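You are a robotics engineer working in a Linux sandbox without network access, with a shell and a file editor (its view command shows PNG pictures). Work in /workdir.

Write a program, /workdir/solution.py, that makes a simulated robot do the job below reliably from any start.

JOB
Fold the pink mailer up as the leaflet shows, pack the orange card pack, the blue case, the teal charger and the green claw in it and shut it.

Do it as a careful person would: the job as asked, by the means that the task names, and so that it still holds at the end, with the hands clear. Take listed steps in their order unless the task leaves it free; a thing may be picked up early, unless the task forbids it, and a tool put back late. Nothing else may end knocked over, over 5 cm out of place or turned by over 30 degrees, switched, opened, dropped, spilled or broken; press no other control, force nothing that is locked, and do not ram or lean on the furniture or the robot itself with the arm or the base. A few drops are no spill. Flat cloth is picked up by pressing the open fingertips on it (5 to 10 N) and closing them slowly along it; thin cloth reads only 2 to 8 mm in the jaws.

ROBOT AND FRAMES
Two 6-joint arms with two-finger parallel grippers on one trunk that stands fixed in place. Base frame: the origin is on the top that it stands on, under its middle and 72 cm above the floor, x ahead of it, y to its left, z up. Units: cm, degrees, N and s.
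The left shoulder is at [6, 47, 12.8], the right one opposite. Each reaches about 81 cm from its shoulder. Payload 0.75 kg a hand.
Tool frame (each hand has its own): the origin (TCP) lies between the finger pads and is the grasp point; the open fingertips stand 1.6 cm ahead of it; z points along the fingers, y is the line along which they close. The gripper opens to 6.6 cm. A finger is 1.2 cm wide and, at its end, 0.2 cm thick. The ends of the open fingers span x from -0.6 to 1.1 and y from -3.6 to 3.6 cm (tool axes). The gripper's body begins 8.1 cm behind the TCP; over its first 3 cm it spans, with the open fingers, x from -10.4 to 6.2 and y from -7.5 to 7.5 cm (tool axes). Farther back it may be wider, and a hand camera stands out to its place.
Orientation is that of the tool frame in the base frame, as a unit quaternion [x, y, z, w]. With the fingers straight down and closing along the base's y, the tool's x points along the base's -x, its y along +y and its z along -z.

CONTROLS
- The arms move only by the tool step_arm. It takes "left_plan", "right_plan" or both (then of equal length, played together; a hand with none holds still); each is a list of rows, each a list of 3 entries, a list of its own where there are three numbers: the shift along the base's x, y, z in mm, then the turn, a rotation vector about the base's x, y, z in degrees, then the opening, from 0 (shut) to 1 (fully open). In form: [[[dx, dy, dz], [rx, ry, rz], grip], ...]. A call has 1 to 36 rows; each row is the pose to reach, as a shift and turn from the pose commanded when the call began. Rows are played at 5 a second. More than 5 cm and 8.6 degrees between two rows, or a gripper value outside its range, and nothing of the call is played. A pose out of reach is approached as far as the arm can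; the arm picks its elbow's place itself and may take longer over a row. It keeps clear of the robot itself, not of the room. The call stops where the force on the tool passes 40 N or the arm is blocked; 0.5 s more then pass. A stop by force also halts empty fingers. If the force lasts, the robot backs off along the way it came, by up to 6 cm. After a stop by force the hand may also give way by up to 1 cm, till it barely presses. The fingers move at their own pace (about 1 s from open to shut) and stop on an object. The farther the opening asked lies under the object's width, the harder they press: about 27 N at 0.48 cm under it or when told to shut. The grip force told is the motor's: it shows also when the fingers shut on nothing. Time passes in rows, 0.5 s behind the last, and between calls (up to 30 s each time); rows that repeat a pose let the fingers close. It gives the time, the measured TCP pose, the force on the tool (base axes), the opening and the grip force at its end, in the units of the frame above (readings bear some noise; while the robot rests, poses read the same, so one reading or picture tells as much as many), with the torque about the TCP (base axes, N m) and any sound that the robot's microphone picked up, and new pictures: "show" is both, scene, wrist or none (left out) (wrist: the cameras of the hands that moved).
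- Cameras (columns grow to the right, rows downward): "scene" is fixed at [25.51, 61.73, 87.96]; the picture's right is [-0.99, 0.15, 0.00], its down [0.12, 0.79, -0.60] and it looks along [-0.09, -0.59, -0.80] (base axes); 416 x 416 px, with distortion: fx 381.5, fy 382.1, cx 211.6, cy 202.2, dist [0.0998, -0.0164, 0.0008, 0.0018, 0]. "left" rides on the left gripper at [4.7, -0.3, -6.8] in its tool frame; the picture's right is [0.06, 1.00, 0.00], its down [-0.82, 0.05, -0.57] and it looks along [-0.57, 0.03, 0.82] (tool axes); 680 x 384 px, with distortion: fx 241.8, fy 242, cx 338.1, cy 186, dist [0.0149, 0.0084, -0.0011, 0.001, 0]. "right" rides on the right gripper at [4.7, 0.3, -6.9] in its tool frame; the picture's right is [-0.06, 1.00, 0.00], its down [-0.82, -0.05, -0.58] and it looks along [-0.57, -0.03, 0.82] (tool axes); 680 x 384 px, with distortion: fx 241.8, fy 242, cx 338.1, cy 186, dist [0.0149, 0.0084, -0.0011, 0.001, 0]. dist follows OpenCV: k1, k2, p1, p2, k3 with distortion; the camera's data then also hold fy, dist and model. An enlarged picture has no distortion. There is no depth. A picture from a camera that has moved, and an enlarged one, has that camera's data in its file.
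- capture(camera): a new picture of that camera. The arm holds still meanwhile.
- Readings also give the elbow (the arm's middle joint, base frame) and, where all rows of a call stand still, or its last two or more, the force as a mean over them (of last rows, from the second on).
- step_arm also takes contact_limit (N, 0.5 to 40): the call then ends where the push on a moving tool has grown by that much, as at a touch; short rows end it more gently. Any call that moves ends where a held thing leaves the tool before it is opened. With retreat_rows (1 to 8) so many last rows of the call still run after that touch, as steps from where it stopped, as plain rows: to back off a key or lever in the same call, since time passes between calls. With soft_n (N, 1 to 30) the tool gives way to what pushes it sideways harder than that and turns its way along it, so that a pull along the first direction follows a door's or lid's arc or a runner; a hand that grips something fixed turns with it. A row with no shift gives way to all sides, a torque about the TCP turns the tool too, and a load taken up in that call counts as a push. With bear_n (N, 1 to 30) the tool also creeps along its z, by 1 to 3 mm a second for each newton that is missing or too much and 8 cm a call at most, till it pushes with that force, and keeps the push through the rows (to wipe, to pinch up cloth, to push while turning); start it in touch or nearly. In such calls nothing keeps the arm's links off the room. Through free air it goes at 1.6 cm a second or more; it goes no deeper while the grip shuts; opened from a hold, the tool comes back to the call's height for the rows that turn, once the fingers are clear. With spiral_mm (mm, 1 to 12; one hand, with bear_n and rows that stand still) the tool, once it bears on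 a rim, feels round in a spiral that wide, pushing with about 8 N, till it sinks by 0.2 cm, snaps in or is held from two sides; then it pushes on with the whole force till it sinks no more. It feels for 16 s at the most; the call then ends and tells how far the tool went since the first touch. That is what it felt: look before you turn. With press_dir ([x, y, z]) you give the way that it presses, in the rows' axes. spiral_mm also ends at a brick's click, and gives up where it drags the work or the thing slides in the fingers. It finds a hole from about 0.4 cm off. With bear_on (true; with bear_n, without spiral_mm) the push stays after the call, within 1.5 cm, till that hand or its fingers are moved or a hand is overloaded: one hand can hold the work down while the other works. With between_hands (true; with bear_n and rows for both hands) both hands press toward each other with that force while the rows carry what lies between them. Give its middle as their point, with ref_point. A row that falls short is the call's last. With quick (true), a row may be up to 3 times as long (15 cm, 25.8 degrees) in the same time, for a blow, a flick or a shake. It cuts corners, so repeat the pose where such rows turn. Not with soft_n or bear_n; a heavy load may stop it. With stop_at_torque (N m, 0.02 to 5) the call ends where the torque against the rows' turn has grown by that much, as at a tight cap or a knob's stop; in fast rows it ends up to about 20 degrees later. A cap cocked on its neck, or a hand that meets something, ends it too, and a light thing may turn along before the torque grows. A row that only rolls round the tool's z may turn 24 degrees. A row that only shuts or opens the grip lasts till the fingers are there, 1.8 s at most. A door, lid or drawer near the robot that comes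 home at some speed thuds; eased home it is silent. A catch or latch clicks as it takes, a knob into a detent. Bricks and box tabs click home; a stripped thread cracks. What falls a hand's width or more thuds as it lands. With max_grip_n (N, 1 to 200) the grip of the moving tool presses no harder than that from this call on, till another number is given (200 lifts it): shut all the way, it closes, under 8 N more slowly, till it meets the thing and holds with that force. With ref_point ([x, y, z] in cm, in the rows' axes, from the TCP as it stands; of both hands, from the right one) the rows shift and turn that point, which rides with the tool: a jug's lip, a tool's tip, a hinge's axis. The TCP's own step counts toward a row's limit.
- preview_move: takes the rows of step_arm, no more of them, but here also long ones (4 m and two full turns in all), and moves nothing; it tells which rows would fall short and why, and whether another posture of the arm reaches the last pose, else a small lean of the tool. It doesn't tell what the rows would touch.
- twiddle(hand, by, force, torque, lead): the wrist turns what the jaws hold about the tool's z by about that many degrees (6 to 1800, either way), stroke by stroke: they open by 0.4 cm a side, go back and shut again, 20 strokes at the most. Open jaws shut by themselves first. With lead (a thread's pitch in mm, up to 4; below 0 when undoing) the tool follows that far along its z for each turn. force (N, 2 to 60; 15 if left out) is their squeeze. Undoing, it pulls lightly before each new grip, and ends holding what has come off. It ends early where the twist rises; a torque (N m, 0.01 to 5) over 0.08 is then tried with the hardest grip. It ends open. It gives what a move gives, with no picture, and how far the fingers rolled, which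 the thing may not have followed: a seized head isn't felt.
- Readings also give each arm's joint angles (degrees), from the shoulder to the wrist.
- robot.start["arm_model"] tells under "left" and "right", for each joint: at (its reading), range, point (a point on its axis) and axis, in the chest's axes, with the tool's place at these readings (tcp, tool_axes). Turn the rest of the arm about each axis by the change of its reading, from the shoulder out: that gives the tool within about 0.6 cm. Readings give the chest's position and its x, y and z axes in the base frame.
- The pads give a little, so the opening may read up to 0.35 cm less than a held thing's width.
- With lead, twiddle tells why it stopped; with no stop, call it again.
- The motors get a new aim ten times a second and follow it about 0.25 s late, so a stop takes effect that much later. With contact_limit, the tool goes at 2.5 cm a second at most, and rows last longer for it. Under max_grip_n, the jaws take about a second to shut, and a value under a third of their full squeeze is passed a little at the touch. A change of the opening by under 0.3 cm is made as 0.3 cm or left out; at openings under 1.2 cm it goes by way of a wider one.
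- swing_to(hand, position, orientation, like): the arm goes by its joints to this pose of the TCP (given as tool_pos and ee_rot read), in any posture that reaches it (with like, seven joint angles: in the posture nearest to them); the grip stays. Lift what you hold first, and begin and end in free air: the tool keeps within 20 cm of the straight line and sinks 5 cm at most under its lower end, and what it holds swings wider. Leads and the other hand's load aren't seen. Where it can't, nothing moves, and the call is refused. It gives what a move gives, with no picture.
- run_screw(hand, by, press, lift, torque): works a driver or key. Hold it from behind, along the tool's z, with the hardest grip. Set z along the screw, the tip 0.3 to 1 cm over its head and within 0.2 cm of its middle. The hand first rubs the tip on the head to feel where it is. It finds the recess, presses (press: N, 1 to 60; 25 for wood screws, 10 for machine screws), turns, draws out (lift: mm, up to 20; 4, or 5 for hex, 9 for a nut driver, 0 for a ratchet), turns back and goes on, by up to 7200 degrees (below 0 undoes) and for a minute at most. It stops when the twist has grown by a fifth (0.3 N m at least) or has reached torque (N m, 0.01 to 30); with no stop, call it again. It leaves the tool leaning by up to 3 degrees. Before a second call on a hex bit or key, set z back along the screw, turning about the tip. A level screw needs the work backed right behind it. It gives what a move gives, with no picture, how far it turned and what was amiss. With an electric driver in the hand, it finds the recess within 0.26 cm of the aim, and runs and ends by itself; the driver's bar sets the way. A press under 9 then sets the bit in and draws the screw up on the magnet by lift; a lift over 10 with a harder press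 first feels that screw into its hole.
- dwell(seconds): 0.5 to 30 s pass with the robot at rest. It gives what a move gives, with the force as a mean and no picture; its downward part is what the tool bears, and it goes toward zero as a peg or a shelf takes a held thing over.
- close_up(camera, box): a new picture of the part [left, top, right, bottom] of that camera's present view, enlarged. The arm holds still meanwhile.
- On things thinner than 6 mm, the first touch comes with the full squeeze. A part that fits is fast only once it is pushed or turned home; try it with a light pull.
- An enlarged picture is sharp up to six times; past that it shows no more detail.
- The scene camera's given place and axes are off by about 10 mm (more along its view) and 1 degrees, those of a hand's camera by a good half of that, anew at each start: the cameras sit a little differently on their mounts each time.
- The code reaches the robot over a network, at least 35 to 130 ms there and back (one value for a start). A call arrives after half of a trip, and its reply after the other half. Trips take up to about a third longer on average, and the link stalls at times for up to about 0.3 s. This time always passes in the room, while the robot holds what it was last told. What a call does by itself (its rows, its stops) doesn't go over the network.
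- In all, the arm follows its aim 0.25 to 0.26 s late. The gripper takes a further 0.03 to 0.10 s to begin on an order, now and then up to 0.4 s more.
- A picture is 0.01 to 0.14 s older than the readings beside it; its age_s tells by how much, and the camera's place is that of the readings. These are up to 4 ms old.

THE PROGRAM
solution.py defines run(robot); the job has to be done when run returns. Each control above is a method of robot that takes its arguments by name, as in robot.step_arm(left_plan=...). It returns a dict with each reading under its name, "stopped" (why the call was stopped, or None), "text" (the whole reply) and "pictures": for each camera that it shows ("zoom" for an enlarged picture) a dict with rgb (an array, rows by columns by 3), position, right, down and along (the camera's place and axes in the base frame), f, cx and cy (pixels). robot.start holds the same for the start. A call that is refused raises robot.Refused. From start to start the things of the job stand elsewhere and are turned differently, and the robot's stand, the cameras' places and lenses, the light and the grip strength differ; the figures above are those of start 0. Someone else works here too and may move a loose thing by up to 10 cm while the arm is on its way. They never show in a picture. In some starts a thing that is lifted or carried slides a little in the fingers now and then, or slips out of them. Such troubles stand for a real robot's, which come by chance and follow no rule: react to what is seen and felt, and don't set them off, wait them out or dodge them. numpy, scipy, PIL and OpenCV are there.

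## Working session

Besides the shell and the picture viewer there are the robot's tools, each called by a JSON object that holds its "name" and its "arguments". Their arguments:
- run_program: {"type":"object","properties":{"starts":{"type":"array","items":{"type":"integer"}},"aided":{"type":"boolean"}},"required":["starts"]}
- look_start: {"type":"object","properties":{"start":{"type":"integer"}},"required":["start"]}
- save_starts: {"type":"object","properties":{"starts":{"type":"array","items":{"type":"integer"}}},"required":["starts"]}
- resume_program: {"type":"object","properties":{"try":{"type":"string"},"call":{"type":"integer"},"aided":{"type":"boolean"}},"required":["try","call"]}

Start 0 reads:
clock: 0.0
left_tool_pos: [33.55, 37.61, 30.22]
left_ee_rot: [0.0, 1.0, 0.002, -0.003]
left_wrist_force: [-0.3, -0.1, 0.3]
left_ft_torque: [0.02, -0.01, 0.01]
left_finger_gap: 6.59
left_grasp_force: 0.0
left_joint angles: [18.9, -11.2, 0.0, 88.0, -0.1, 103.6, 18.8]
left_elbow: [5.98, 47.0, 43.42]
right_tool_pos: [39.62, -46.92, 20.47]
right_ee_rot: [0.001, 1.0, 0.001, -0.005]
right_wrist_force: [0.5, -0.3, 0.4]
right_ft_torque: [0.03, 0.0, 0.0]
right_finger_gap: 6.59
right_grasp_force: 0.0
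right_joint angles: [0.1, -3.8, 0.0, 99.0, 0.1, 85.5, 0.1]
right_elbow: [9.89, -47.0, 43.09]
chest position: [0.01, 0.01, 12.79]
chest axes: [[1.0, 0.0, 0.0], [0.0, 1.0, 0.0], [0.0, 0.0, 1.0]]
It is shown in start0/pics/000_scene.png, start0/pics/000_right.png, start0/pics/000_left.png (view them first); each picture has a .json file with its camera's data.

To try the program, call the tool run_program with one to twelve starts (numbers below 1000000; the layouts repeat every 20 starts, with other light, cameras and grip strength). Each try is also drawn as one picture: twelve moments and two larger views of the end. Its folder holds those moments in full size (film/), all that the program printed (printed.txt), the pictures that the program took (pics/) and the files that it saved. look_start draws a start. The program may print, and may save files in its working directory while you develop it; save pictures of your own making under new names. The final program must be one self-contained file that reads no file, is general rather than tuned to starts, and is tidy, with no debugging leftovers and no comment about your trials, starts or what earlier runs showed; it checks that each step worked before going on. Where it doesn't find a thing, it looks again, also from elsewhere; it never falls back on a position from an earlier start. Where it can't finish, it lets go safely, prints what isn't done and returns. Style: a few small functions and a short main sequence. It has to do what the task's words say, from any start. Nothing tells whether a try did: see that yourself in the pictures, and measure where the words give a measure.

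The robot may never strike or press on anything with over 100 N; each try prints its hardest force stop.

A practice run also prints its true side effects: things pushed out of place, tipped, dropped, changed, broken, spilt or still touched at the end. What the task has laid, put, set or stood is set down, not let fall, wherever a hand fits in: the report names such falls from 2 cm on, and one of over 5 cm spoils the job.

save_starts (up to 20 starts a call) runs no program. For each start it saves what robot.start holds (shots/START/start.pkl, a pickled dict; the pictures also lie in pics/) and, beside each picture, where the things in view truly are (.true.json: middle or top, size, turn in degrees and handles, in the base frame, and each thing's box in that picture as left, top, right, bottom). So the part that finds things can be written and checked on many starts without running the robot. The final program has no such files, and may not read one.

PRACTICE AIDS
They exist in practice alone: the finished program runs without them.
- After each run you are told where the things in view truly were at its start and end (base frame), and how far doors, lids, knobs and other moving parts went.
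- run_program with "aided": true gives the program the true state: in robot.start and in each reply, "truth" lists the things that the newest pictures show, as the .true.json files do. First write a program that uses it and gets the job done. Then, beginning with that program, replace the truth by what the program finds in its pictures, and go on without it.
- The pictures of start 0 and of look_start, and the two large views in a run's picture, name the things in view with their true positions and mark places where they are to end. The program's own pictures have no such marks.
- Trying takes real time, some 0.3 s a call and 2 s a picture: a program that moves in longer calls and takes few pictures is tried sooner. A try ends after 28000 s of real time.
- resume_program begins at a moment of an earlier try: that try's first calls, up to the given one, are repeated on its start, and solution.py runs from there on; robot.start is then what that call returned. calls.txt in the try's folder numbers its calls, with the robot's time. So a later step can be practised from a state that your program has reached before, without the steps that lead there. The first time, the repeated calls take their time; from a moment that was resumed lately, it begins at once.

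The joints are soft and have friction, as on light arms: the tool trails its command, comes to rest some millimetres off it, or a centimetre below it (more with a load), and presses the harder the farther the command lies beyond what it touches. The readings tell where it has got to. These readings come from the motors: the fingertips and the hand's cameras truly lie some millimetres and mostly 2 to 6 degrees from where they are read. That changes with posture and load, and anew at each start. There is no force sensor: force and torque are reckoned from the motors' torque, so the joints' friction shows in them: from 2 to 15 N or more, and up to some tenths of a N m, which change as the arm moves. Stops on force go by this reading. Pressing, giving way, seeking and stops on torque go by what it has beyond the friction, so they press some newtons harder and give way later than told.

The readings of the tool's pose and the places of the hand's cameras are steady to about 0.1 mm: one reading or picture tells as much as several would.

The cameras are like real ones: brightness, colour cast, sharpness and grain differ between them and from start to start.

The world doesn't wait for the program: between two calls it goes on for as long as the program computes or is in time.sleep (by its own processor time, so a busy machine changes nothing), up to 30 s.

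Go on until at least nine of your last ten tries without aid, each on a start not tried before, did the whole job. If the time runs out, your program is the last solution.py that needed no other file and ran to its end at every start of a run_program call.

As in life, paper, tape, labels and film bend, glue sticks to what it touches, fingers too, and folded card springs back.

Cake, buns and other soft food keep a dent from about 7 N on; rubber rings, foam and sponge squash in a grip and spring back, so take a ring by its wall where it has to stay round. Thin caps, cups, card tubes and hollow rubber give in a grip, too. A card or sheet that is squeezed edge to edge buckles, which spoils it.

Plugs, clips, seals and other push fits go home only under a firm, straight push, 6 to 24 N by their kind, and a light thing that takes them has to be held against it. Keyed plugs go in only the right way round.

```bash
cd /workdir; ls -laR . | head -50; cat start0/pics/*.json; nproc; python3 -c "import sys; print(sys.version)"; pip list 2>/dev/null | head -50
```

```text
.:
total 16
drwxr-xr-x  4 agent agent 4096 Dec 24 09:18 .
drwxr-xr-x 22 root  root  4096 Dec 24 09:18 ..
drwxr-xr-x  2 agent agent 4096 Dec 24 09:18 pics
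drwxr-xr-x  3 agent agent 4096 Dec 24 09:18 start0

./pics:
total 8
drwxr-xr-x 2 agent agent 4096 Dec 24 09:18 .
drwxr-xr-x 4 agent agent 4096 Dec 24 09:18 ..

./start0:
total 12
drwxr-xr-x 3 agent agent 4096 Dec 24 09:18 .
drwxr-xr-x 4 agent agent 4096 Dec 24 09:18 ..
drwxr-xr-x 2 agent agent 4096 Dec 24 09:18 pics

./start0/pics:
total 876
drwxr-xr-x 2 agent agent   4096 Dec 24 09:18 .
drwxr-xr-x 3 agent agent   4096 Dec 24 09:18 ..
-rw-r--r-- 1 agent agent    271 Jan  1  1970 000_left.json
-rw-r--r-- 1 agent agent 269818 Jan  1  1970 000_left.png
-rw-r--r-- 1 agent agent    274 Jan  1  1970 000_right.json
-rw-r--r-- 1 agent agent 329114 Jan  1  1970 000_right.png
-rw-r--r-- 1 agent agent    273 Jan  1  1970 000_scene.json
-rw-r--r-- 1 agent agent 272824 Jan  1  1970 000_scene.png
{"position": [28.91, 37.23, 37.27], "right": [-0.0606, 0.9981, 0.0043], "down": [0.8202, 0.0474, 0.5701], "along": [0.5688, 0.038, -0.8215], "f": 241.8, "cx": 338.1, "cy": 186.0, "fy": 242.0, "dist": [0.0149, 0.0084, -0.0011, 0.001, 0], "model": "radial", "age_s": 0.046}{"position": [34.97, -46.71, 27.38], "right": [0.0602, 0.9982, 0.0014], "down": [0.8226, -0.0504, 0.5664], "along": [0.5654, -0.0329, -0.8241], "f": 241.8, "cx": 338.1, "cy": 186.0, "fy": 242.0, "dist": [0.0149, 0.0084, -0.0011, 0.001, 0], "model": "radial", "age_s": 0.032}{"position": [25.51, 61.73, 87.96], "right": [-0.9892, 0.1466, 0.0], "down": [0.1176, 0.7937, -0.5968], "along": [-0.0875, -0.5904, -0.8024], "f": 381.5, "cx": 211.6, "cy": 202.2, "fy": 382.1, "dist": [0.0998, -0.0164, 0.0008, 0.0018, 0], "model": "radial", "age_s": 0.098}2
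3.13.15 (main, Aug  5 2026, 12:25:43) [GCC 15.3.0]
```

View /workdir/start0/pics/000_scene.png

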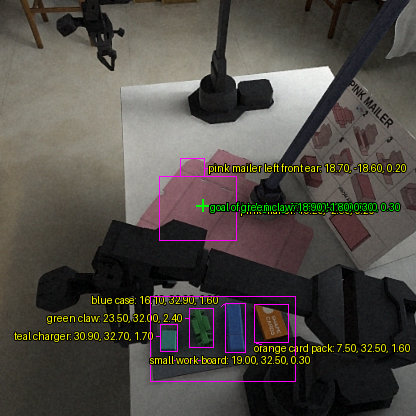

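View /workdir/start0/pics/000_right.png

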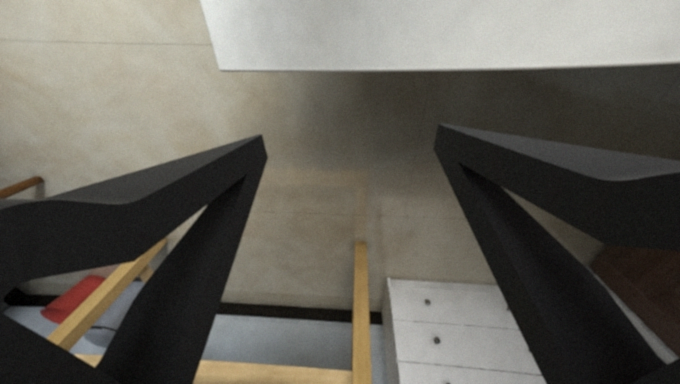

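View /workdir/start0/pics/000_left.png

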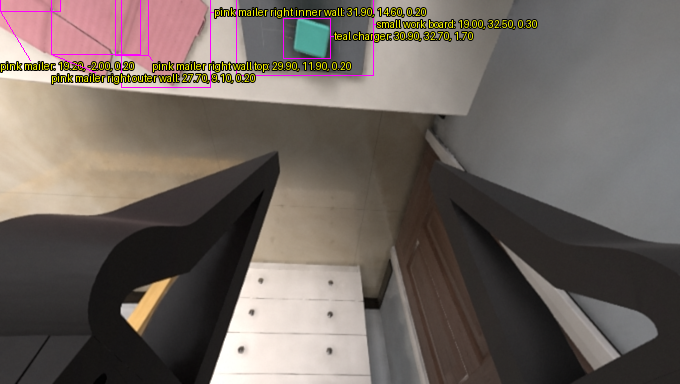

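{"name": "save_starts", "arguments": {"starts": [0,1,2,3,4,5,6,7,8,9,10,11,12,13,14,15,16,17,18,19]}}

```text
shots/0: start.pkl, pics/000_scene.true.json, pics/000_right.true.json, pics/000_left.true.json
shots/1: start.pkl, pics/000_scene.true.json, pics/000_right.true.json, pics/000_left.true.json
shots/2: start.pkl, pics/000_scene.true.json, pics/000_right.true.json, pics/000_left.true.json
shots/3: start.pkl, pics/000_scene.true.json, pics/000_right.true.json, pics/000_left.true.json
shots/4: start.pkl, pics/000_scene.true.json, pics/000_right.true.json, pics/000_left.true.json
shots/5: start.pkl, pics/000_scene.true.json, pics/000_right.true.json, pics/000_left.true.json
shots/6: start.pkl, pics/000_scene.true.json, pics/000_right.true.json, pics/000_left.true.json
shots/7: start.pkl, pics/000_scene.true.json, pics/000_right.true.json, pics/000_left.true.json
shots/8: start.pkl, pics/000_scene.true.json, pics/000_right.true.json, pics/000_left.true.json
shots/9: start.pkl, pics/000_scene.true.json, pics/000_right.true.json, pics/000_left.true.json
shots/10: start.pkl, pics/000_scene.true.json, pics/000_right.true.json, pics/000_left.true.json
shots/11: start.pkl, pics/000_scene.true.json, pics/000_right.true.json, pics/000_left.true.json
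shots/12: start.pkl, pics/000_scene.true.json, pics/000_right.true.json, pics/000_left.true.json
shots/13: start.pkl, pics/000_scene.true.json, pics/000_right.true.json, pics/000_left.true.json
shots/14: start.pkl, pics/000_scene.true.json, pics/000_right.true.json, pics/000_left.true.json
shots/15: start.pkl, pics/000_scene.true.json, pics/000_right.true.json, pics/000_left.true.json
shots/16: start.pkl, pics/000_scene.true.json, pics/000_right.true.json, pics/000_left.true.json
shots/17: start.pkl, pics/000_scene.true.json, pics/000_right.true.json, pics/000_left.true.json
shots/18: start.pkl, pics/000_scene.true.json, pics/000_right.true.json, pics/000_left.true.json
shots/19: start.pkl, pics/000_scene.true.json, pics/000_right.true.json, pics/000_left.true.json
```

{"name": "look_start", "arguments": {"start": 1}}

```text
clock: 0.0
left_tool_pos: [33.68, 11.12, 20.69]
left_ee_rot: [0.0, 1.0, 0.005, -0.003]
left_wrist_force: [-1.0, 0.5, 0.4]
left_ft_torque: [0.02, 0.01, -0.03]
left_finger_gap: 6.59
left_grasp_force: 0.0
left_joint angles: [52.4, 19.4, 0.0, 67.7, -0.1, 93.6, 52.4]
left_elbow: [15.49, 34.71, 39.11]
right_tool_pos: [26.8, -11.02, 20.8]
right_ee_rot: [-0.001, 1.0, -0.004, -0.003]
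right_wrist_force: [0.0, -0.3, -0.4]
right_ft_torque: [-0.01, 0.02, 0.03]
right_finger_gap: 6.59
right_grasp_force: 0.1
right_joint angles: [60.0, 11.4, 0.0, 79.1, 0.0, 90.1, 59.8]
right_elbow: [11.89, -36.83, 40.99]
chest position: [-0.0, 0.01, 12.78]
chest axes: [[1.0, 0.0, 0.0], [0.0, 1.0, 0.0], [0.0, 0.0, 1.0]]
pictures: runs/002_start1/pics/000_scene.png, runs/002_start1/pics/000_right.png, runs/002_start1/pics/000_left.png
```

```bash
cd /workdir; cat shots/0/pics/000_scene.true.json; echo; python3 -c "
import pickle
s=pickle.load(open('shots/0/start.pkl','rb'))
for k,v in s.items():
    if k=='pictures':
        for c,p in v.items(): print(c,{a:(b if a!='rgb' else b.shape) for a,b in p.items()})
    else: print(k,v)
"; python3 -c "
import cv2, scipy, numpy, PIL; print(cv2.__version__, scipy.__version__, numpy.__version__)
import matplotlib"; python3 -c "import mujoco"; free -g
```

```text
{"time_s": 0.0, "things": [{"name": "pink mailer", "centre": [19.2, -2.0, 0.2], "size": [21.6, 13.3, 0.3], "yaw": 53.0, "tilt": 0, "foot_top_z": [0.0, 0.3], "box": [159, 176, 236, 240]}, {"name": "orange card pack", "centre": [7.5, 32.5, 1.6], "size": [8.5, 5.2, 2.0], "yaw": 94.0, "tilt": 0, "foot_top_z": [0.6, 2.6], "box": [254, 304, 288, 342]}, {"name": "pink mailer inside", "top": [18.9, -1.8, 0.3], "size": [17.2, 10.6], "yaw": 53.0}, {"name": "blue case", "centre": [16.1, 32.9, 1.6], "size": [10.5, 3.9, 2.0], "yaw": 84.0, "tilt": 0, "foot_top_z": [0.6, 2.6], "box": [225, 303, 245, 352]}, {"name": "teal charger", "centre": [30.9, 32.7, 1.7], "size": [3.4, 5.6, 2.2], "yaw": 170.0, "tilt": 0, "foot_top_z": [0.6, 2.8], "box": [160, 324, 177, 351]}, {"name": "green claw", "centre": [23.5, 32.0, 2.4], "size": [8.0, 3.7, 3.5], "yaw": 98.0, "tilt": 0, "foot_top_z": [0.6, 4.1], "box":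 [189, 308, 213, 347]}, {"name": "small work board", "centre": [19.0, 32.5, 0.3], "size": [16.0, 32.0, 0.6], "yaw": 90.0, "tilt": 0, "foot_top_z": [0.0, 0.6], "box": [150, 296, 295, 381]}, {"name": "pink mailer right inner wall", "centre": [31.9, 14.6, 0.2], "handles": [[33.4, 16.4, 0.2]], "moves": "turns", "axis": [0.79, -0.61, 0.0], "pivot": [30.1, 12.1, 0.2], "now": 0.0, "shut_open": [90.0, 0.0]}, {"name": "pink mailer right wall top", "centre": [29.9, 11.9, 0.2], "moves": "turns", "axis": [0.79, -0.61, 0.0], "pivot": [29.6, 11.6, 0.2], "now": 0.0, "shut_open": [90.0, 0.0]}, {"name": "pink mailer left front ear", "centre": [18.7, -18.6, 0.2], "handles": [[16.9, -20.3, 0.2]], "moves": "turns", "axis": [-0.79, 0.61, 0.0], "pivot": [20.7, -16.4, 0.2], "now": -0.0, "shut_open": [90.0, 0.0], "box": [180, 158, 204, 176]}, {"name": "pink mailer right outer wall", "centre": [27.7, 9.1, 0.2], "moves": "turns", "axis": [0.79, -0.61, 0.0], "pivot": [25.8, 6.6, 0.2], "now": 0.0, "shut_open": [90.0, 0.0]}]}
stopped None
text clock: 0.0
left_tool_pos: [33.55, 37.61, 30.22]
left_ee_rot: [0.0, 1.0, 0.002, -0.003]
left_wrist_force: [-0.3, -0.1, 0.3]
left_ft_torque: [0.02, -0.01, 0.01]
left_finger_gap: 6.59
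left_grasp_force: 0.0
left_joint angles: [18.9, -11.2, 0.0, 88.0, -0.1, 103.6, 18.8]
left_elbow: [5.98, 47.0, 43.42]
right_tool_pos: [39.62, -46.92, 20.47]
right_ee_rot: [0.001, 1.0, 0.001, -0.005]
right_wrist_force: [0.5, -0.3, 0.4]
right_ft_torque: [0.03, 0.0, 0.0]
right_finger_gap: 6.59
right_grasp_force: 0.0
right_joint angles: [0.1, -3.8, 0.0, 99.0, 0.1, 85.5, 0.1]
right_elbow: [9.89, -47.0, 43.09]
chest position: [0.01, 0.01, 12.79]
chest axes: [[1.0, 0.0, 0.0], [0.0, 1.0, 0.0], [0.0, 0.0, 1.0]]
clock 0.0
left_tool_pos [33.55, 37.61, 30.22]
left_ee_rot [0.0, 1.0, 0.002, -0.003]
left_wrist_force [-0.3, -0.1, 0.3]
left_ft_torque [0.02, -0.01, 0.01]
left_finger_gap 6.59
left_grasp_force 0.0
left_joint angles [18.9, -11.2, 0.0, 88.0, -0.1, 103.6, 18.8]
left_elbow [5.98, 47.0, 43.42]
right_tool_pos [39.62, -46.92, 20.47]
right_ee_rot [0.001, 1.0, 0.001, -0.005]
right_wrist_force [0.5, -0.3, 0.4]
right_ft_torque [0.03, 0.0, 0.0]
right_finger_gap 6.59
right_grasp_force 0.0
right_joint angles [0.1, -3.8, 0.0, 99.0, 0.1, 85.5, 0.1]
right_elbow [9.89, -47.0, 43.09]
chest position [0.01, 0.01, 12.79]
chest axes [[1.0, 0.0, 0.0], [0.0, 1.0, 0.0], [0.0, 0.0, 1.0]]
scene {'position': array([25.51, 61.73, 87.96]), 'right': array([-0.9892,  0.1466,  0.    ]), 'down': array([ 0.1176,  0.7937, -0.5968]), 'along': array([-0.0875, -0.5904, -0.8024]), 'f': 381.5, 'cx': 211.6, 'cy': 202.2, 'fy': 382.1, 'dist': array([ 0.0998, -0.0164,  0.0008,  0.0018,  0.    ]), 'model': 'radial', 'age_s': 0.098, 'rgb': (416, 416, 3)}
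right {'position': array([ 34.97, -46.71,  27.38]), 'right': array([0.0602, 0.9982, 0.0014]), 'down': array([ 0.8226, -0.0504,  0.5664]), 'along': array([ 0.5654, -0.0329, -0.8241]), 'f': 241.8, 'cx': 338.1, 'cy': 186.0, 'fy': 242.0, 'dist': array([ 0.0149,  0.0084, -0.0011,  0.001 ,  0.    ]), 'model': 'radial', 'age_s': 0.032, 'rgb': (384, 680, 3)}
left {'position': array([28.91, 37.23, 37.27]), 'right': array([-0.0606,  0.9981,  0.0043]), 'down': array([0.8202, 0.0474, 0.5701]), 'along': array([ 0.5688,  0.038 , -0.8215]), 'f': 241.8, 'cx': 338.1, 'cy': 186.0, 'fy': 242.0, 'dist': array([ 0.0149,  0.0084, -0.0011,  0.001 ,  0.    ]), 'model': 'radial', 'age_s': 0.046, 'rgb': (384, 680, 3)}
arm_model {'left': {'at': [18.89, -11.18, 0.0, 88.04, -0.05, 103.57, 18.82], 'range': [[-175.0, 175.0], [-104.0, 70.0], [0.0, 0.0], [2.0, 178.0], [-175.0, 175.0], [-105.0, 126.0], [-175.0, 175.0]], 'point': [[6.0, 47.0, -4.8], [6.0, 47.0, 0.0], [6.0, 47.0, 0.0], [6.02, 46.99, 30.59], [24.45, 40.69, 35.14], [33.66, 37.53, 37.41], [33.59, 37.57, 26.94]], 'axis': [[0.0, 0.0, -1.0], [0.3237, 0.9461, 0.0], [0.0, 0.0, 0.0], [0.3237, 0.9461, 0.0], [-0.9214, 0.3152, -0.2274], [0.3235, 0.9462, 0.0009], [0.0067, -0.0032, 1.0]], 'slides': [False, False, False, False, False, False, False], 'tcp': [33.54, 37.6, 17.44], 'tool_axes': [[-1.0, 0.0001, 0.0059], [0.0002, 1.0, 0.0032], [-0.0059, 0.0032, -1.0]]}, 'right': {'at': [0.08, -3.84, 0.0, 98.97, 0.08, 85.5, 0.11], 'range': [[-175.0, 175.0], [-104.0, 70.0], [0.0, 0.0], [2.0, 178.0], [-175.0, 175.0], [-105.0, 126.0], [-175.0, 175.0]], 'point': [[6.0, -47.0, -4.8], [6.0, -47.0, 0.0], [6.0, -47.0, 0.0], [9.93, -46.99, 30.33], [29.85, -46.97, 28.55], [39.81, -46.95, 27.65], [39.7, -46.94, 17.18]], 'axis': [[0.0, 0.0, 1.0], [-0.0014, 1.0, 0.0], [0.0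, 0.0, 0.0], [-0.0014, 1.0, 0.0], [0.996, 0.0014, -0.0894], [-0.0013, 1.0, 0.0014], [-0.011, 0.0014, -0.9999]], 'slides': [False, False, False, False, False, False, False], 'tcp': [39.6, -46.92, 7.68], 'tool_axes': [[-0.9999, 0.0014, 0.0102], [0.0014, 1.0, 0.0014], [-0.0102, 0.0014, -0.9999]]}}
4.12.0 1.16.1 2.3.5
               total        used        free      shared  buff/cache   available
Mem:               3           0           3           0           0           3
Swap:              0           0           0Traceback (most recent call last):
  File "<string>", line 3, in <module>
    import matplotlib
ModuleNotFoundError: No module named 'matplotlib'
```

```bash
cd /workdir; mkdir -p v; python3 -c "
from PIL import Image
W=Image.new('RGB',(416*5,416*4))
for i in range(20):
    W.paste(Image.open(f'shots/{i}/pics/000_scene.png'),(416*(i%5),416*(i//5)))
W.save('v/all.png')
"
```

```text
(no output)
```

View /workdir/v/all.png

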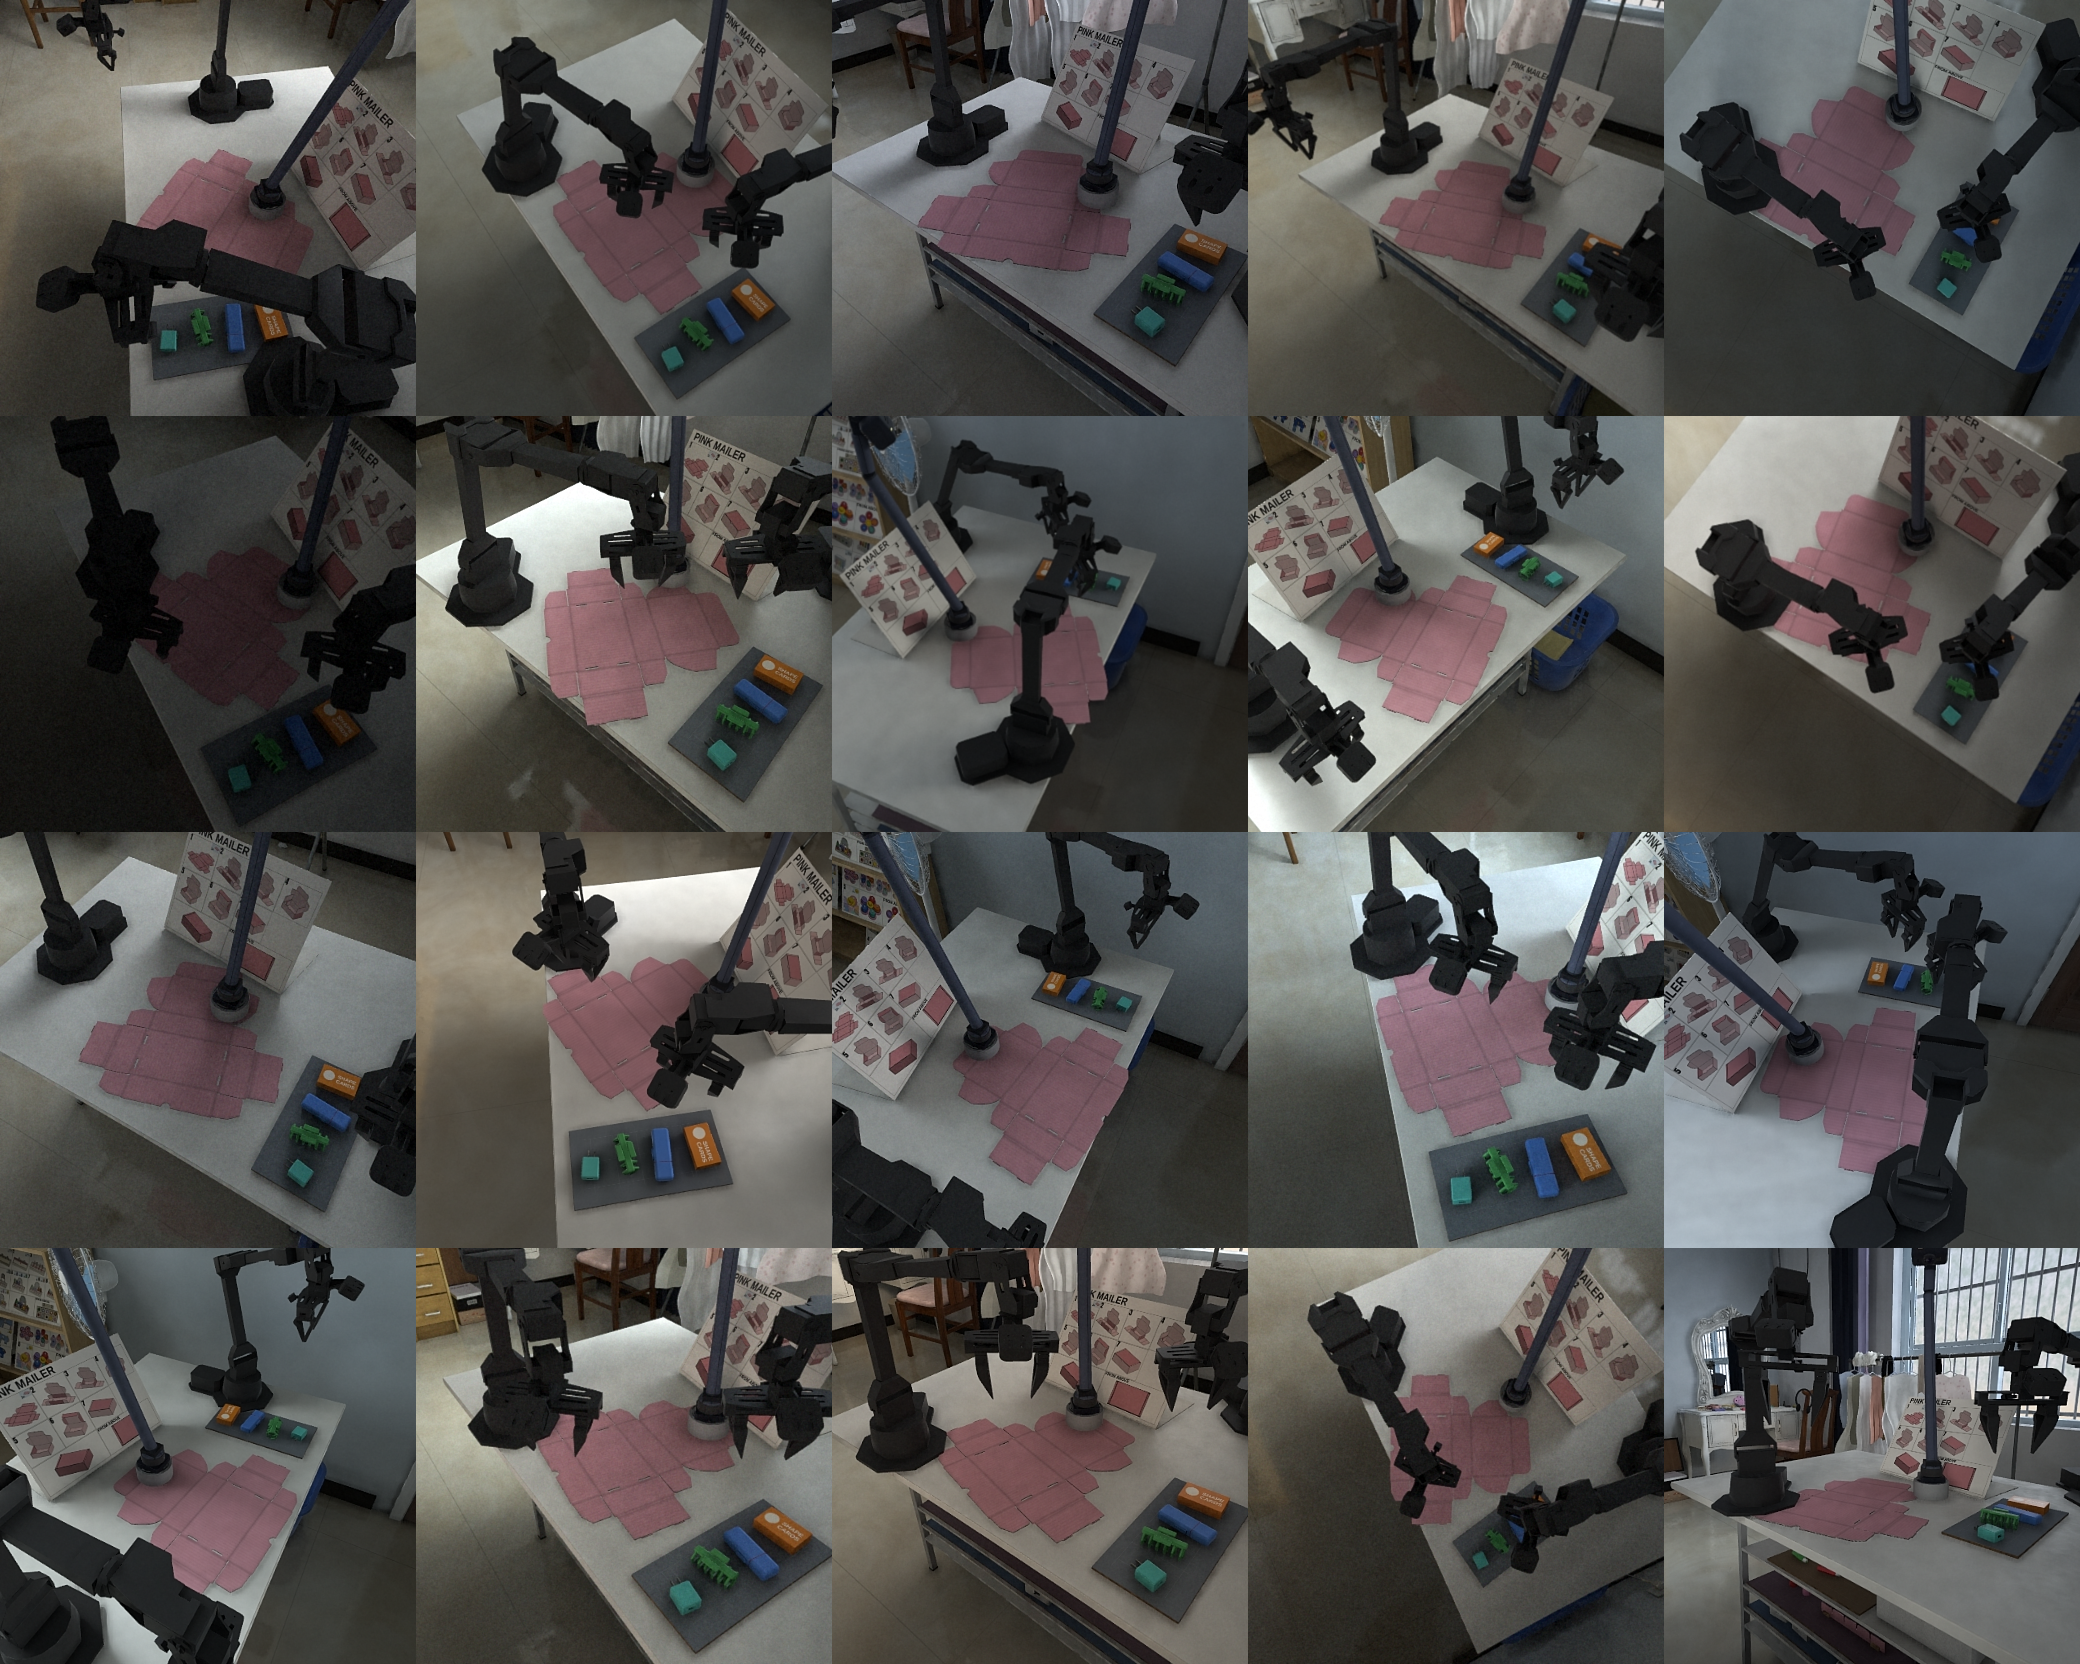

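```bash
cd /workdir; python3 -c "
import pickle,json,numpy as np
np.set_printoptions(precision=1,suppress=True)
for i in range(20):
    s=pickle.load(open(f'shots/{i}/start.pkl','rb'))
    T={}
    for c in ['scene','left','right']:
        for t in json.load(open(f'shots/{i}/pics/000_{c}.true.json'))['things']: T[t['name']]=t
    am=s['arm_model']
    m=T.get('pink mailer',{})
    print(i,'L',am['left']['point'][1],'R',am['right']['point'][1],'chest',s['chest position'],'cam',s['pictures']['scene']['position'],s['pictures']['scene']['f'],'mailer',m.get('centre'),m.get('size'),m.get('yaw'), len(T))
    print('    ',[(n[:6],T[n]['centre'][:2],T[n]['size'],T[n]['yaw']) for n in ['orange card pack','blue case','teal charger','green claw'] if n in T])
"; python3 -c "import mujoco; print(mujoco.__version__)"
```

```text
0 L [6.0, 47.0, 0.0] R [6.0, -47.0, 0.0] chest [0.01, 0.01, 12.79] cam [25.5 61.7 88. ] 381.5 mailer [19.2, -2.0, 0.2] [21.6, 13.3, 0.3] 53.0 11
     [('orange', [7.5, 32.5], [8.5, 5.2, 2.0], 94.0), ('blue c', [16.1, 32.9], [10.5, 3.9, 2.0], 84.0), ('teal c', [30.9, 32.7], [3.4, 5.6, 2.2], 170.0), ('green ', [23.5, 32.0], [8.0, 3.7, 3.5], 98.0)]
1 L [6.0, 47.0, 0.0] R [6.0, -47.0, 0.0] chest [-0.0, 0.01, 12.78] cam [ 96.1   1.3 119.7] 561.4 mailer [21.5, -15.3, 0.2] [21.6, 13.3, 0.3] 46.0 16
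     [('orange', [35.4, 17.7], [8.5, 5.2, 2.0], 49.0), ('blue c', [41.7, 11.8], [10.5, 3.9, 2.0], 39.0), ('teal c', [52.0, 1.3], [3.4, 5.6, 2.2], 125.0), ('green ', [46.3, 6.0], [8.0, 3.7, 3.5], 53.0)]
2 L [6.0, 47.0, 0.0] R [6.0, -47.0, 0.0] chest [0.01, 0.0, 12.79] cam [73.2 45.8 66.4] 435.5 mailer [18.8, -7.7, 0.2] [21.6, 13.3, 0.3] 117.0 16
     [('orange', [2.5, 27.5], [8.5, 5.2, 2.0], 94.0), ('blue c', [11.1, 27.9], [10.5, 3.9, 2.0], 84.0), ('teal c', [25.9, 27.7], [3.4, 5.6, 2.2], 170.0), ('green ', [18.5, 27.0], [8.0, 3.7, 3.5], 98.0)]
3 L [6.0, 47.0, 0.0] R [6.0, -47.0, 0.0] chest [0.0, 0.02, 12.8] cam [74.9 37.7 74.4] 353.0 mailer [18.5, -7.8, 0.2] [21.6, 13.3, 0.3] 113.0 14
     [('orange', [2.5, 27.5], [8.5, 5.2, 2.0], 94.0), ('blue c', [11.1, 27.9], [10.5, 3.9, 2.0], 84.0), ('teal c', [25.9, 27.7], [3.4, 5.6, 2.2], 170.0), ('green ', [18.5, 27.0], [8.0, 3.7, 3.5], 98.0)]
4 L [6.0, 47.0, 0.0] R [6.0, -47.0, 0.0] chest [-0.02, 0.0, 12.8] cam [ 48.5 -20.3 136.9] 516.1 mailer [17.2, -26.0, 0.2] [21.6, 13.3, 0.3] 48.0 16
     [('orange', [31.8, 14.1], [8.5, 5.2, 2.0], 49.0), ('blue c', [38.2, 8.3], [10.5, 3.9, 2.0], 39.0), ('teal c', [48.5, -2.2], [3.4, 5.6, 2.2], 125.0), ('green ', [42.8, 2.5], [8.0, 3.7, 3.5], 53.0)]
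5 L [6.0, 47.0, 0.0] R [6.0, -47.0, 0.0] chest [-0.01, 0.0, 12.8] cam [73.5 -1.8 87.5] 428.6 mailer [17.8, -19.4, 0.2] [21.6, 13.3, 0.3] 64.0 16
     [('orange', [32.4, 13.5], [8.5, 5.2, 2.0], 47.0), ('blue c', [38.6, 7.4], [10.5, 3.9, 2.0], 37.0), ('teal c', [48.5, -3.4], [3.4, 5.6, 2.2], 123.0), ('green ', [42.9, 1.5], [8.0, 3.7, 3.5], 51.0)]
6 L [6.0, 47.0, 0.0] R [6.0, -47.0, 0.0] chest [0.01, -0.01, 12.8] cam [ 87.1 -17.5  72.3] 419.8 mailer [20.0, -19.4, 0.2] [21.6, 13.3, 0.3] 7.0 16
     [('orange', [35.4, 17.7], [8.5, 5.2, 2.0], 49.0), ('blue c', [41.7, 11.8], [10.5, 3.9, 2.0], 39.0), ('teal c', [52.0, 1.3], [3.4, 5.6, 2.2], 125.0), ('green ', [46.3, 6.0], [8.0, 3.7, 3.5], 53.0)]
7 L [6.0, 47.0, 0.0] R [6.0, -47.0, 0.0] chest [0.0, 0.0, 12.79] cam [ -21.4 -123.9  123.2] 561.4 mailer [23.7, -21.4, 0.2] [21.6, 13.3, 0.3] 74.0 16
     [('orange', [35.1, 16.3], [8.5, 5.2, 2.0], 52.0), ('blue c', [41.8, 10.8], [10.5, 3.9, 2.0], 42.0), ('teal c', [52.6, 0.8], [3.4, 5.6, 2.2], 128.0), ('green ', [46.6, 5.2], [8.0, 3.7, 3.5], 56.0)]
8 L [6.0, 47.0, 0.0] R [6.0, -47.0, 0.0] chest [0.0, 0.01, 12.81] cam [ 87.3 -62.8 110.3] 533.1 mailer [22.7, -2.4, 0.2] [21.6, 13.3, 0.3] 111.0 16
     [('orange', [7.5, 32.5], [8.5, 5.2, 2.0], 94.0), ('blue c', [16.1, 32.9], [10.5, 3.9, 2.0], 84.0), ('teal c', [30.9, 32.7], [3.4, 5.6, 2.2], 170.0), ('green ', [23.5, 32.0], [8.0, 3.7, 3.5], 98.0)]
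9 L [6.0, 47.0, 0.0] R [6.0, -47.0, 0.0] chest [-0.01, -0.02, 12.79] cam [ 47.5 -19.1 135.8] 508.8 mailer [14.2, -24.0, 0.2] [21.6, 13.3, 0.3] 58.0 16
     [('orange', [31.8, 14.1], [8.5, 5.2, 2.0], 49.0), ('blue c', [38.2, 8.3], [10.5, 3.9, 2.0], 39.0), ('teal c', [48.5, -2.2], [3.4, 5.6, 2.2], 125.0), ('green ', [42.8, 2.5], [8.0, 3.7, 3.5], 53.0)]
10 L [6.0, 47.0, 0.0] R [6.0, -47.0, 0.0] chest [-0.01, 0.01, 12.81] cam [64.  33.3 91.4] 446.1 mailer [20.0, -2.3, 0.2] [21.6, 13.3, 0.3] 107.0 16
     [('orange', [7.5, 32.5], [8.5, 5.2, 2.0], 94.0), ('blue c', [16.1, 32.9], [10.5, 3.9, 2.0], 84.0), ('teal c', [30.9, 32.7], [3.4, 5.6, 2.2], 170.0), ('green ', [23.5, 32.0], [8.0, 3.7, 3.5], 98.0)]
11 L [6.0, 47.0, 0.0] R [6.0, -47.0, 0.0] chest [0.0, -0.0, 12.8] cam [68.9 21.7 86.4] 398.8 mailer [22.4, -18.0, 0.2] [21.6, 13.3, 0.3] 71.0 16
     [('orange', [36.2, 16.5], [8.5, 5.2, 2.0], 49.0), ('blue c', [42.6, 10.7], [10.5, 3.9, 2.0], 39.0), ('teal c', [52.9, 0.2], [3.4, 5.6, 2.2], 125.0), ('green ', [47.2, 4.9], [8.0, 3.7, 3.5], 53.0)]
12 L [6.0, 47.0, 0.0] R [6.0, -47.0, 0.0] chest [0.0, 0.01, 12.81] cam [ 47.9 -52.5  94.5] 397.6 mailer [27.8, -3.7, 0.2] [21.6, 13.3, 0.3] 85.0 16
     [('orange', [7.5, 31.7], [8.5, 5.2, 2.0], 96.0), ('blue c', [16.2, 32.4], [10.5, 3.9, 2.0], 86.0), ('teal c', [30.9, 32.7], [3.4, 5.6, 2.2], 172.0), ('green ', [23.6, 31.7], [8.0, 3.7, 3.5], 100.0)]
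13 L [6.0, 47.0, 0.0] R [6.0, -47.0, 0.0] chest [-0.03, -0.0, 12.81] cam [80.2 18.  83.4] 468.4 mailer [24.0, -19.3, 0.2] [21.6, 13.3, 0.3] 50.0 16
     [('orange', [35.4, 17.7], [8.5, 5.2, 2.0], 49.0), ('blue c', [41.7, 11.8], [10.5, 3.9, 2.0], 39.0), ('teal c', [52.0, 1.3], [3.4, 5.6, 2.2], 125.0), ('green ', [46.3, 6.0], [8.0, 3.7, 3.5], 53.0)]
14 L [6.0, 47.0, 0.0] R [6.0, -47.0, 0.0] chest [-0.0, -0.0, 12.79] cam [ -9.6 -55.5  85.8] 358.2 mailer [13.9, -18.8, 0.2] [21.6, 13.3, 0.3] 49.0 16
     [('orange', [31.8, 14.1], [8.5, 5.2, 2.0], 49.0), ('blue c', [38.2, 8.3], [10.5, 3.9, 2.0], 39.0), ('teal c', [48.5, -2.2], [3.4, 5.6, 2.2], 125.0), ('green ', [42.8, 2.5], [8.0, 3.7, 3.5], 53.0)]
15 L [6.0, 47.0, 0.0] R [6.0, -47.0, 0.0] chest [-0.0, -0.0, 12.8] cam [ 49.7 -63.3  80.1] 396.0 mailer [24.5, -4.6, 0.2] [21.6, 13.3, 0.3] 83.0 16
     [('orange', [7.5, 32.5], [8.5, 5.2, 2.0], 94.0), ('blue c', [16.1, 32.9], [10.5, 3.9, 2.0], 84.0), ('teal c', [30.9, 32.7], [3.4, 5.6, 2.2], 170.0), ('green ', [23.5, 32.0], [8.0, 3.7, 3.5], 98.0)]
16 L [6.0, 47.0, 0.0] R [6.0, -47.0, 0.0] chest [0.0, -0.01, 12.82] cam [91.5 -3.5 62.6] 451.6 mailer [15.1, -21.4, 0.2] [21.6, 13.3, 0.3] 37.0 16
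     [('orange', [31.8, 14.1], [8.5, 5.2, 2.0], 49.0), ('blue c', [38.2, 8.3], [10.5, 3.9, 2.0], 39.0), ('teal c', [48.5, -2.2], [3.4, 5.6, 2.2], 125.0), ('green ', [42.8, 2.5], [8.0, 3.7, 3.5], 53.0)]
17 L [6.0, 47.0, 0.0] R [6.0, -47.0, 0.0] chest [0.0, -0.0, 12.81] cam [ 96.3 -19.7  61.4] 417.9 mailer [18.6, -19.9, 0.2] [21.6, 13.3, 0.3] 31.0 16
     [('orange', [35.4, 17.7], [8.5, 5.2, 2.0], 48.0), ('blue c', [41.7, 11.7], [10.5, 3.9, 2.0], 38.0), ('teal c', [51.7, 1.0], [3.4, 5.6, 2.2], 124.0), ('green ', [46.1, 5.8], [8.0, 3.7, 3.5], 52.0)]
18 L [6.0, 47.0, 0.0] R [6.0, -47.0, 0.0] chest [-0.02, 0.01, 12.82] cam [ 37.5  -7.4 103.4] 322.2 mailer [24.3, -20.1, 0.2] [21.6, 13.3, 0.3] 20.0 16
     [('orange', [32.1, 18.3], [8.5, 5.2, 2.0], 59.0), ('blue c', [39.4, 13.6], [10.5, 3.9, 2.0], 49.0), ('teal c', [51.3, 4.9], [3.4, 5.6, 2.2], 135.0), ('green ', [44.9, 8.6], [8.0, 3.7, 3.5], 63.0)]
19 L [6.0, 47.0, 0.0] R [6.0, -47.0, 0.0] chest [-0.0, -0.01, 12.81] cam [ 99.3 -20.   31.4] 367.5 mailer [12.6, -27.7, 0.2] [21.6, 13.3, 0.3] 59.0 16
     [('orange', [12.7, 21.9], [8.5, 5.2, 2.0], 50.0), ('blue c', [19.2, 16.2], [10.5, 3.9, 2.0], 40.0), ('teal c', [29.8, 5.9], [3.4, 5.6, 2.2], 126.0), ('green ', [24.0, 10.5], [8.0, 3.7, 3.5], 54.0)]
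3.10.0
```

```bash
cd /workdir; python3 -c "
import json
for t in json.load(open('shots/8/pics/000_scene.true.json'))['things']: print(t)
"
```

```text
{'name': 'pink mailer', 'centre': [22.7, -2.4, 0.2], 'size': [21.6, 13.3, 0.3], 'yaw': 111.0, 'tilt': 0, 'foot_top_z': [0.0, 0.3], 'box': [156, 189, 235, 265]}
{'name': 'orange card pack', 'centre': [7.5, 32.5, 1.6], 'size': [8.5, 5.2, 2.0], 'yaw': 94.0, 'tilt': 0, 'foot_top_z': [0.6, 2.6], 'box': [226, 116, 256, 142]}
{'name': 'pink mailer inside', 'top': [22.3, -2.6, 0.3], 'size': [17.2, 10.6], 'yaw': 111.0}
{'name': 'blue case', 'centre': [16.1, 32.9, 1.6], 'size': [10.5, 3.9, 2.0], 'yaw': 84.0, 'tilt': 0, 'foot_top_z': [0.6, 2.6], 'box': [247, 129, 280, 153]}
{'name': 'teal charger', 'centre': [30.9, 32.7, 1.7], 'size': [3.4, 5.6, 2.2], 'yaw': 170.0, 'tilt': 0, 'foot_top_z': [0.6, 2.8], 'box': [294, 155, 315, 172]}
{'name': 'green claw', 'centre': [23.5, 32.0, 2.4], 'size': [8.0, 3.7, 3.5], 'yaw': 98.0, 'tilt': 0, 'foot_top_z': [0.6, 4.1], 'box': [270, 141, 293, 164]}
{'name': 'small work board', 'centre': [19.0, 32.5, 0.3], 'size': [16.0, 32.0, 0.6], 'yaw': 90.0, 'tilt': 0, 'foot_top_z': [0.0, 0.6], 'box': [212, 118, 331, 192]}
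{'name': 'pink mailer left inner wall', 'centre': [30.2, -21.9, 0.2], 'handles': [[31.1, -24.1, 0.2]], 'moves': 'turns', 'axis': [-0.93, -0.36, 0.0], 'pivot': [29.1, -19.0, 0.2], 'now': 0.0, 'shut_open': [90.0, 0.0], 'box': [134, 270, 192, 308]}
{'name': 'pink mailer right front ear', 'centre': [26.9, 13.6, 0.2], 'handles': [[25.6, 15.8, 0.2]], 'moves': 'turns', 'axis': [0.93, 0.36, 0.0], 'pivot': [28.1, 10.9, 0.2], 'now': -0.0, 'shut_open': [90.0, 0.0], 'box': [236, 187, 259, 209]}
{'name': 'pink mailer left wall top', 'centre': [29.0, -18.7, 0.2], 'moves': 'turns', 'axis': [-0.93, -0.36, 0.0], 'pivot': [28.9, -18.4, 0.2], 'now': 0.0, 'shut_open': [90.0, 0.0], 'box': [144, 268, 193, 287]}
{'name': 'pink mailer right inner wall', 'centre': [15.2, 17.1, 0.2], 'handles': [[14.3, 19.2, 0.2]], 'moves': 'turns', 'axis': [0.93, 0.36, 0.0], 'pivot': [16.3, 14.2, 0.2], 'now': 0.0, 'shut_open': [90.0, 0.0], 'box': [201, 159, 249, 184]}
{'name': 'pink mailer right wall top', 'centre': [16.4, 13.9, 0.2], 'moves': 'turns', 'axis': [0.93, 0.36, 0.0], 'pivot': [16.5, 13.5, 0.2], 'now': 0.0, 'shut_open': [90.0, 0.0], 'box': [200, 173, 243, 186]}
{'name': 'pink mailer left outer wall', 'centre': [27.8, -15.5, 0.2], 'moves': 'turns', 'axis': [-0.93, -0.36, 0.0], 'pivot': [26.6, -12.5, 0.2], 'now': 0.0, 'shut_open': [90.0, 0.0], 'box': [144, 248, 204, 285]}
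{'name': 'pink mailer right outer wall', 'centre': [17.7, 10.6, 0.2], 'moves': 'turns', 'axis': [0.93, 0.36, 0.0], 'pivot': [18.8, 7.7, 0.2], 'now': 0.0, 'shut_open': [90.0, 0.0], 'box': [190, 174, 244, 202]}
{'name': 'pink mailer left back ear', 'centre': [18.5, -18.5, 0.2], 'handles': [[19.8, -20.6, 0.2]], 'moves': 'turns', 'axis': [-0.93, -0.36, 0.0], 'pivot': [17.3, -15.8, 0.2], 'now': 0.0, 'shut_open': [90.0, 0.0], 'box': [129, 240, 155, 265]}
{'name': 'pink mailer left front ear', 'centre': [36.6, -11.5, 0.2], 'handles': [[37.1, -14.0, 0.2]], 'moves': 'turns', 'axis': [-0.93, -0.36, 0.0], 'pivot': [35.7, -8.7, 0.2], 'now': -0.0, 'shut_open': [90.0, 0.0], 'box': [197, 263, 228, 289]}
```

```bash
cd /workdir; cat > solution.py <<'EOF'
import numpy as np, json
from PIL import Image
def run(robot):
    print([a for a in dir(robot) if not a.startswith('_')])
    for t in robot.start.get('truth', []): print(t)
    for i,b in enumerate([[0,30,140,170],[0,40,70,110],[50,30,120,100],[0,100,70,170],[30,130,100,200],[70,90,140,160],[70,140,270,320],[120,220,220,320],[70,160,170,260],[170,150,270,250]]):
        r = robot.close_up(camera='scene', box=b)
        p=r['pictures']['zoom']
        print(r['text'], {a:(v if a!='rgb' else v.shape) for a,v in p.items()})
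EOF
```

```text
(no output)
```

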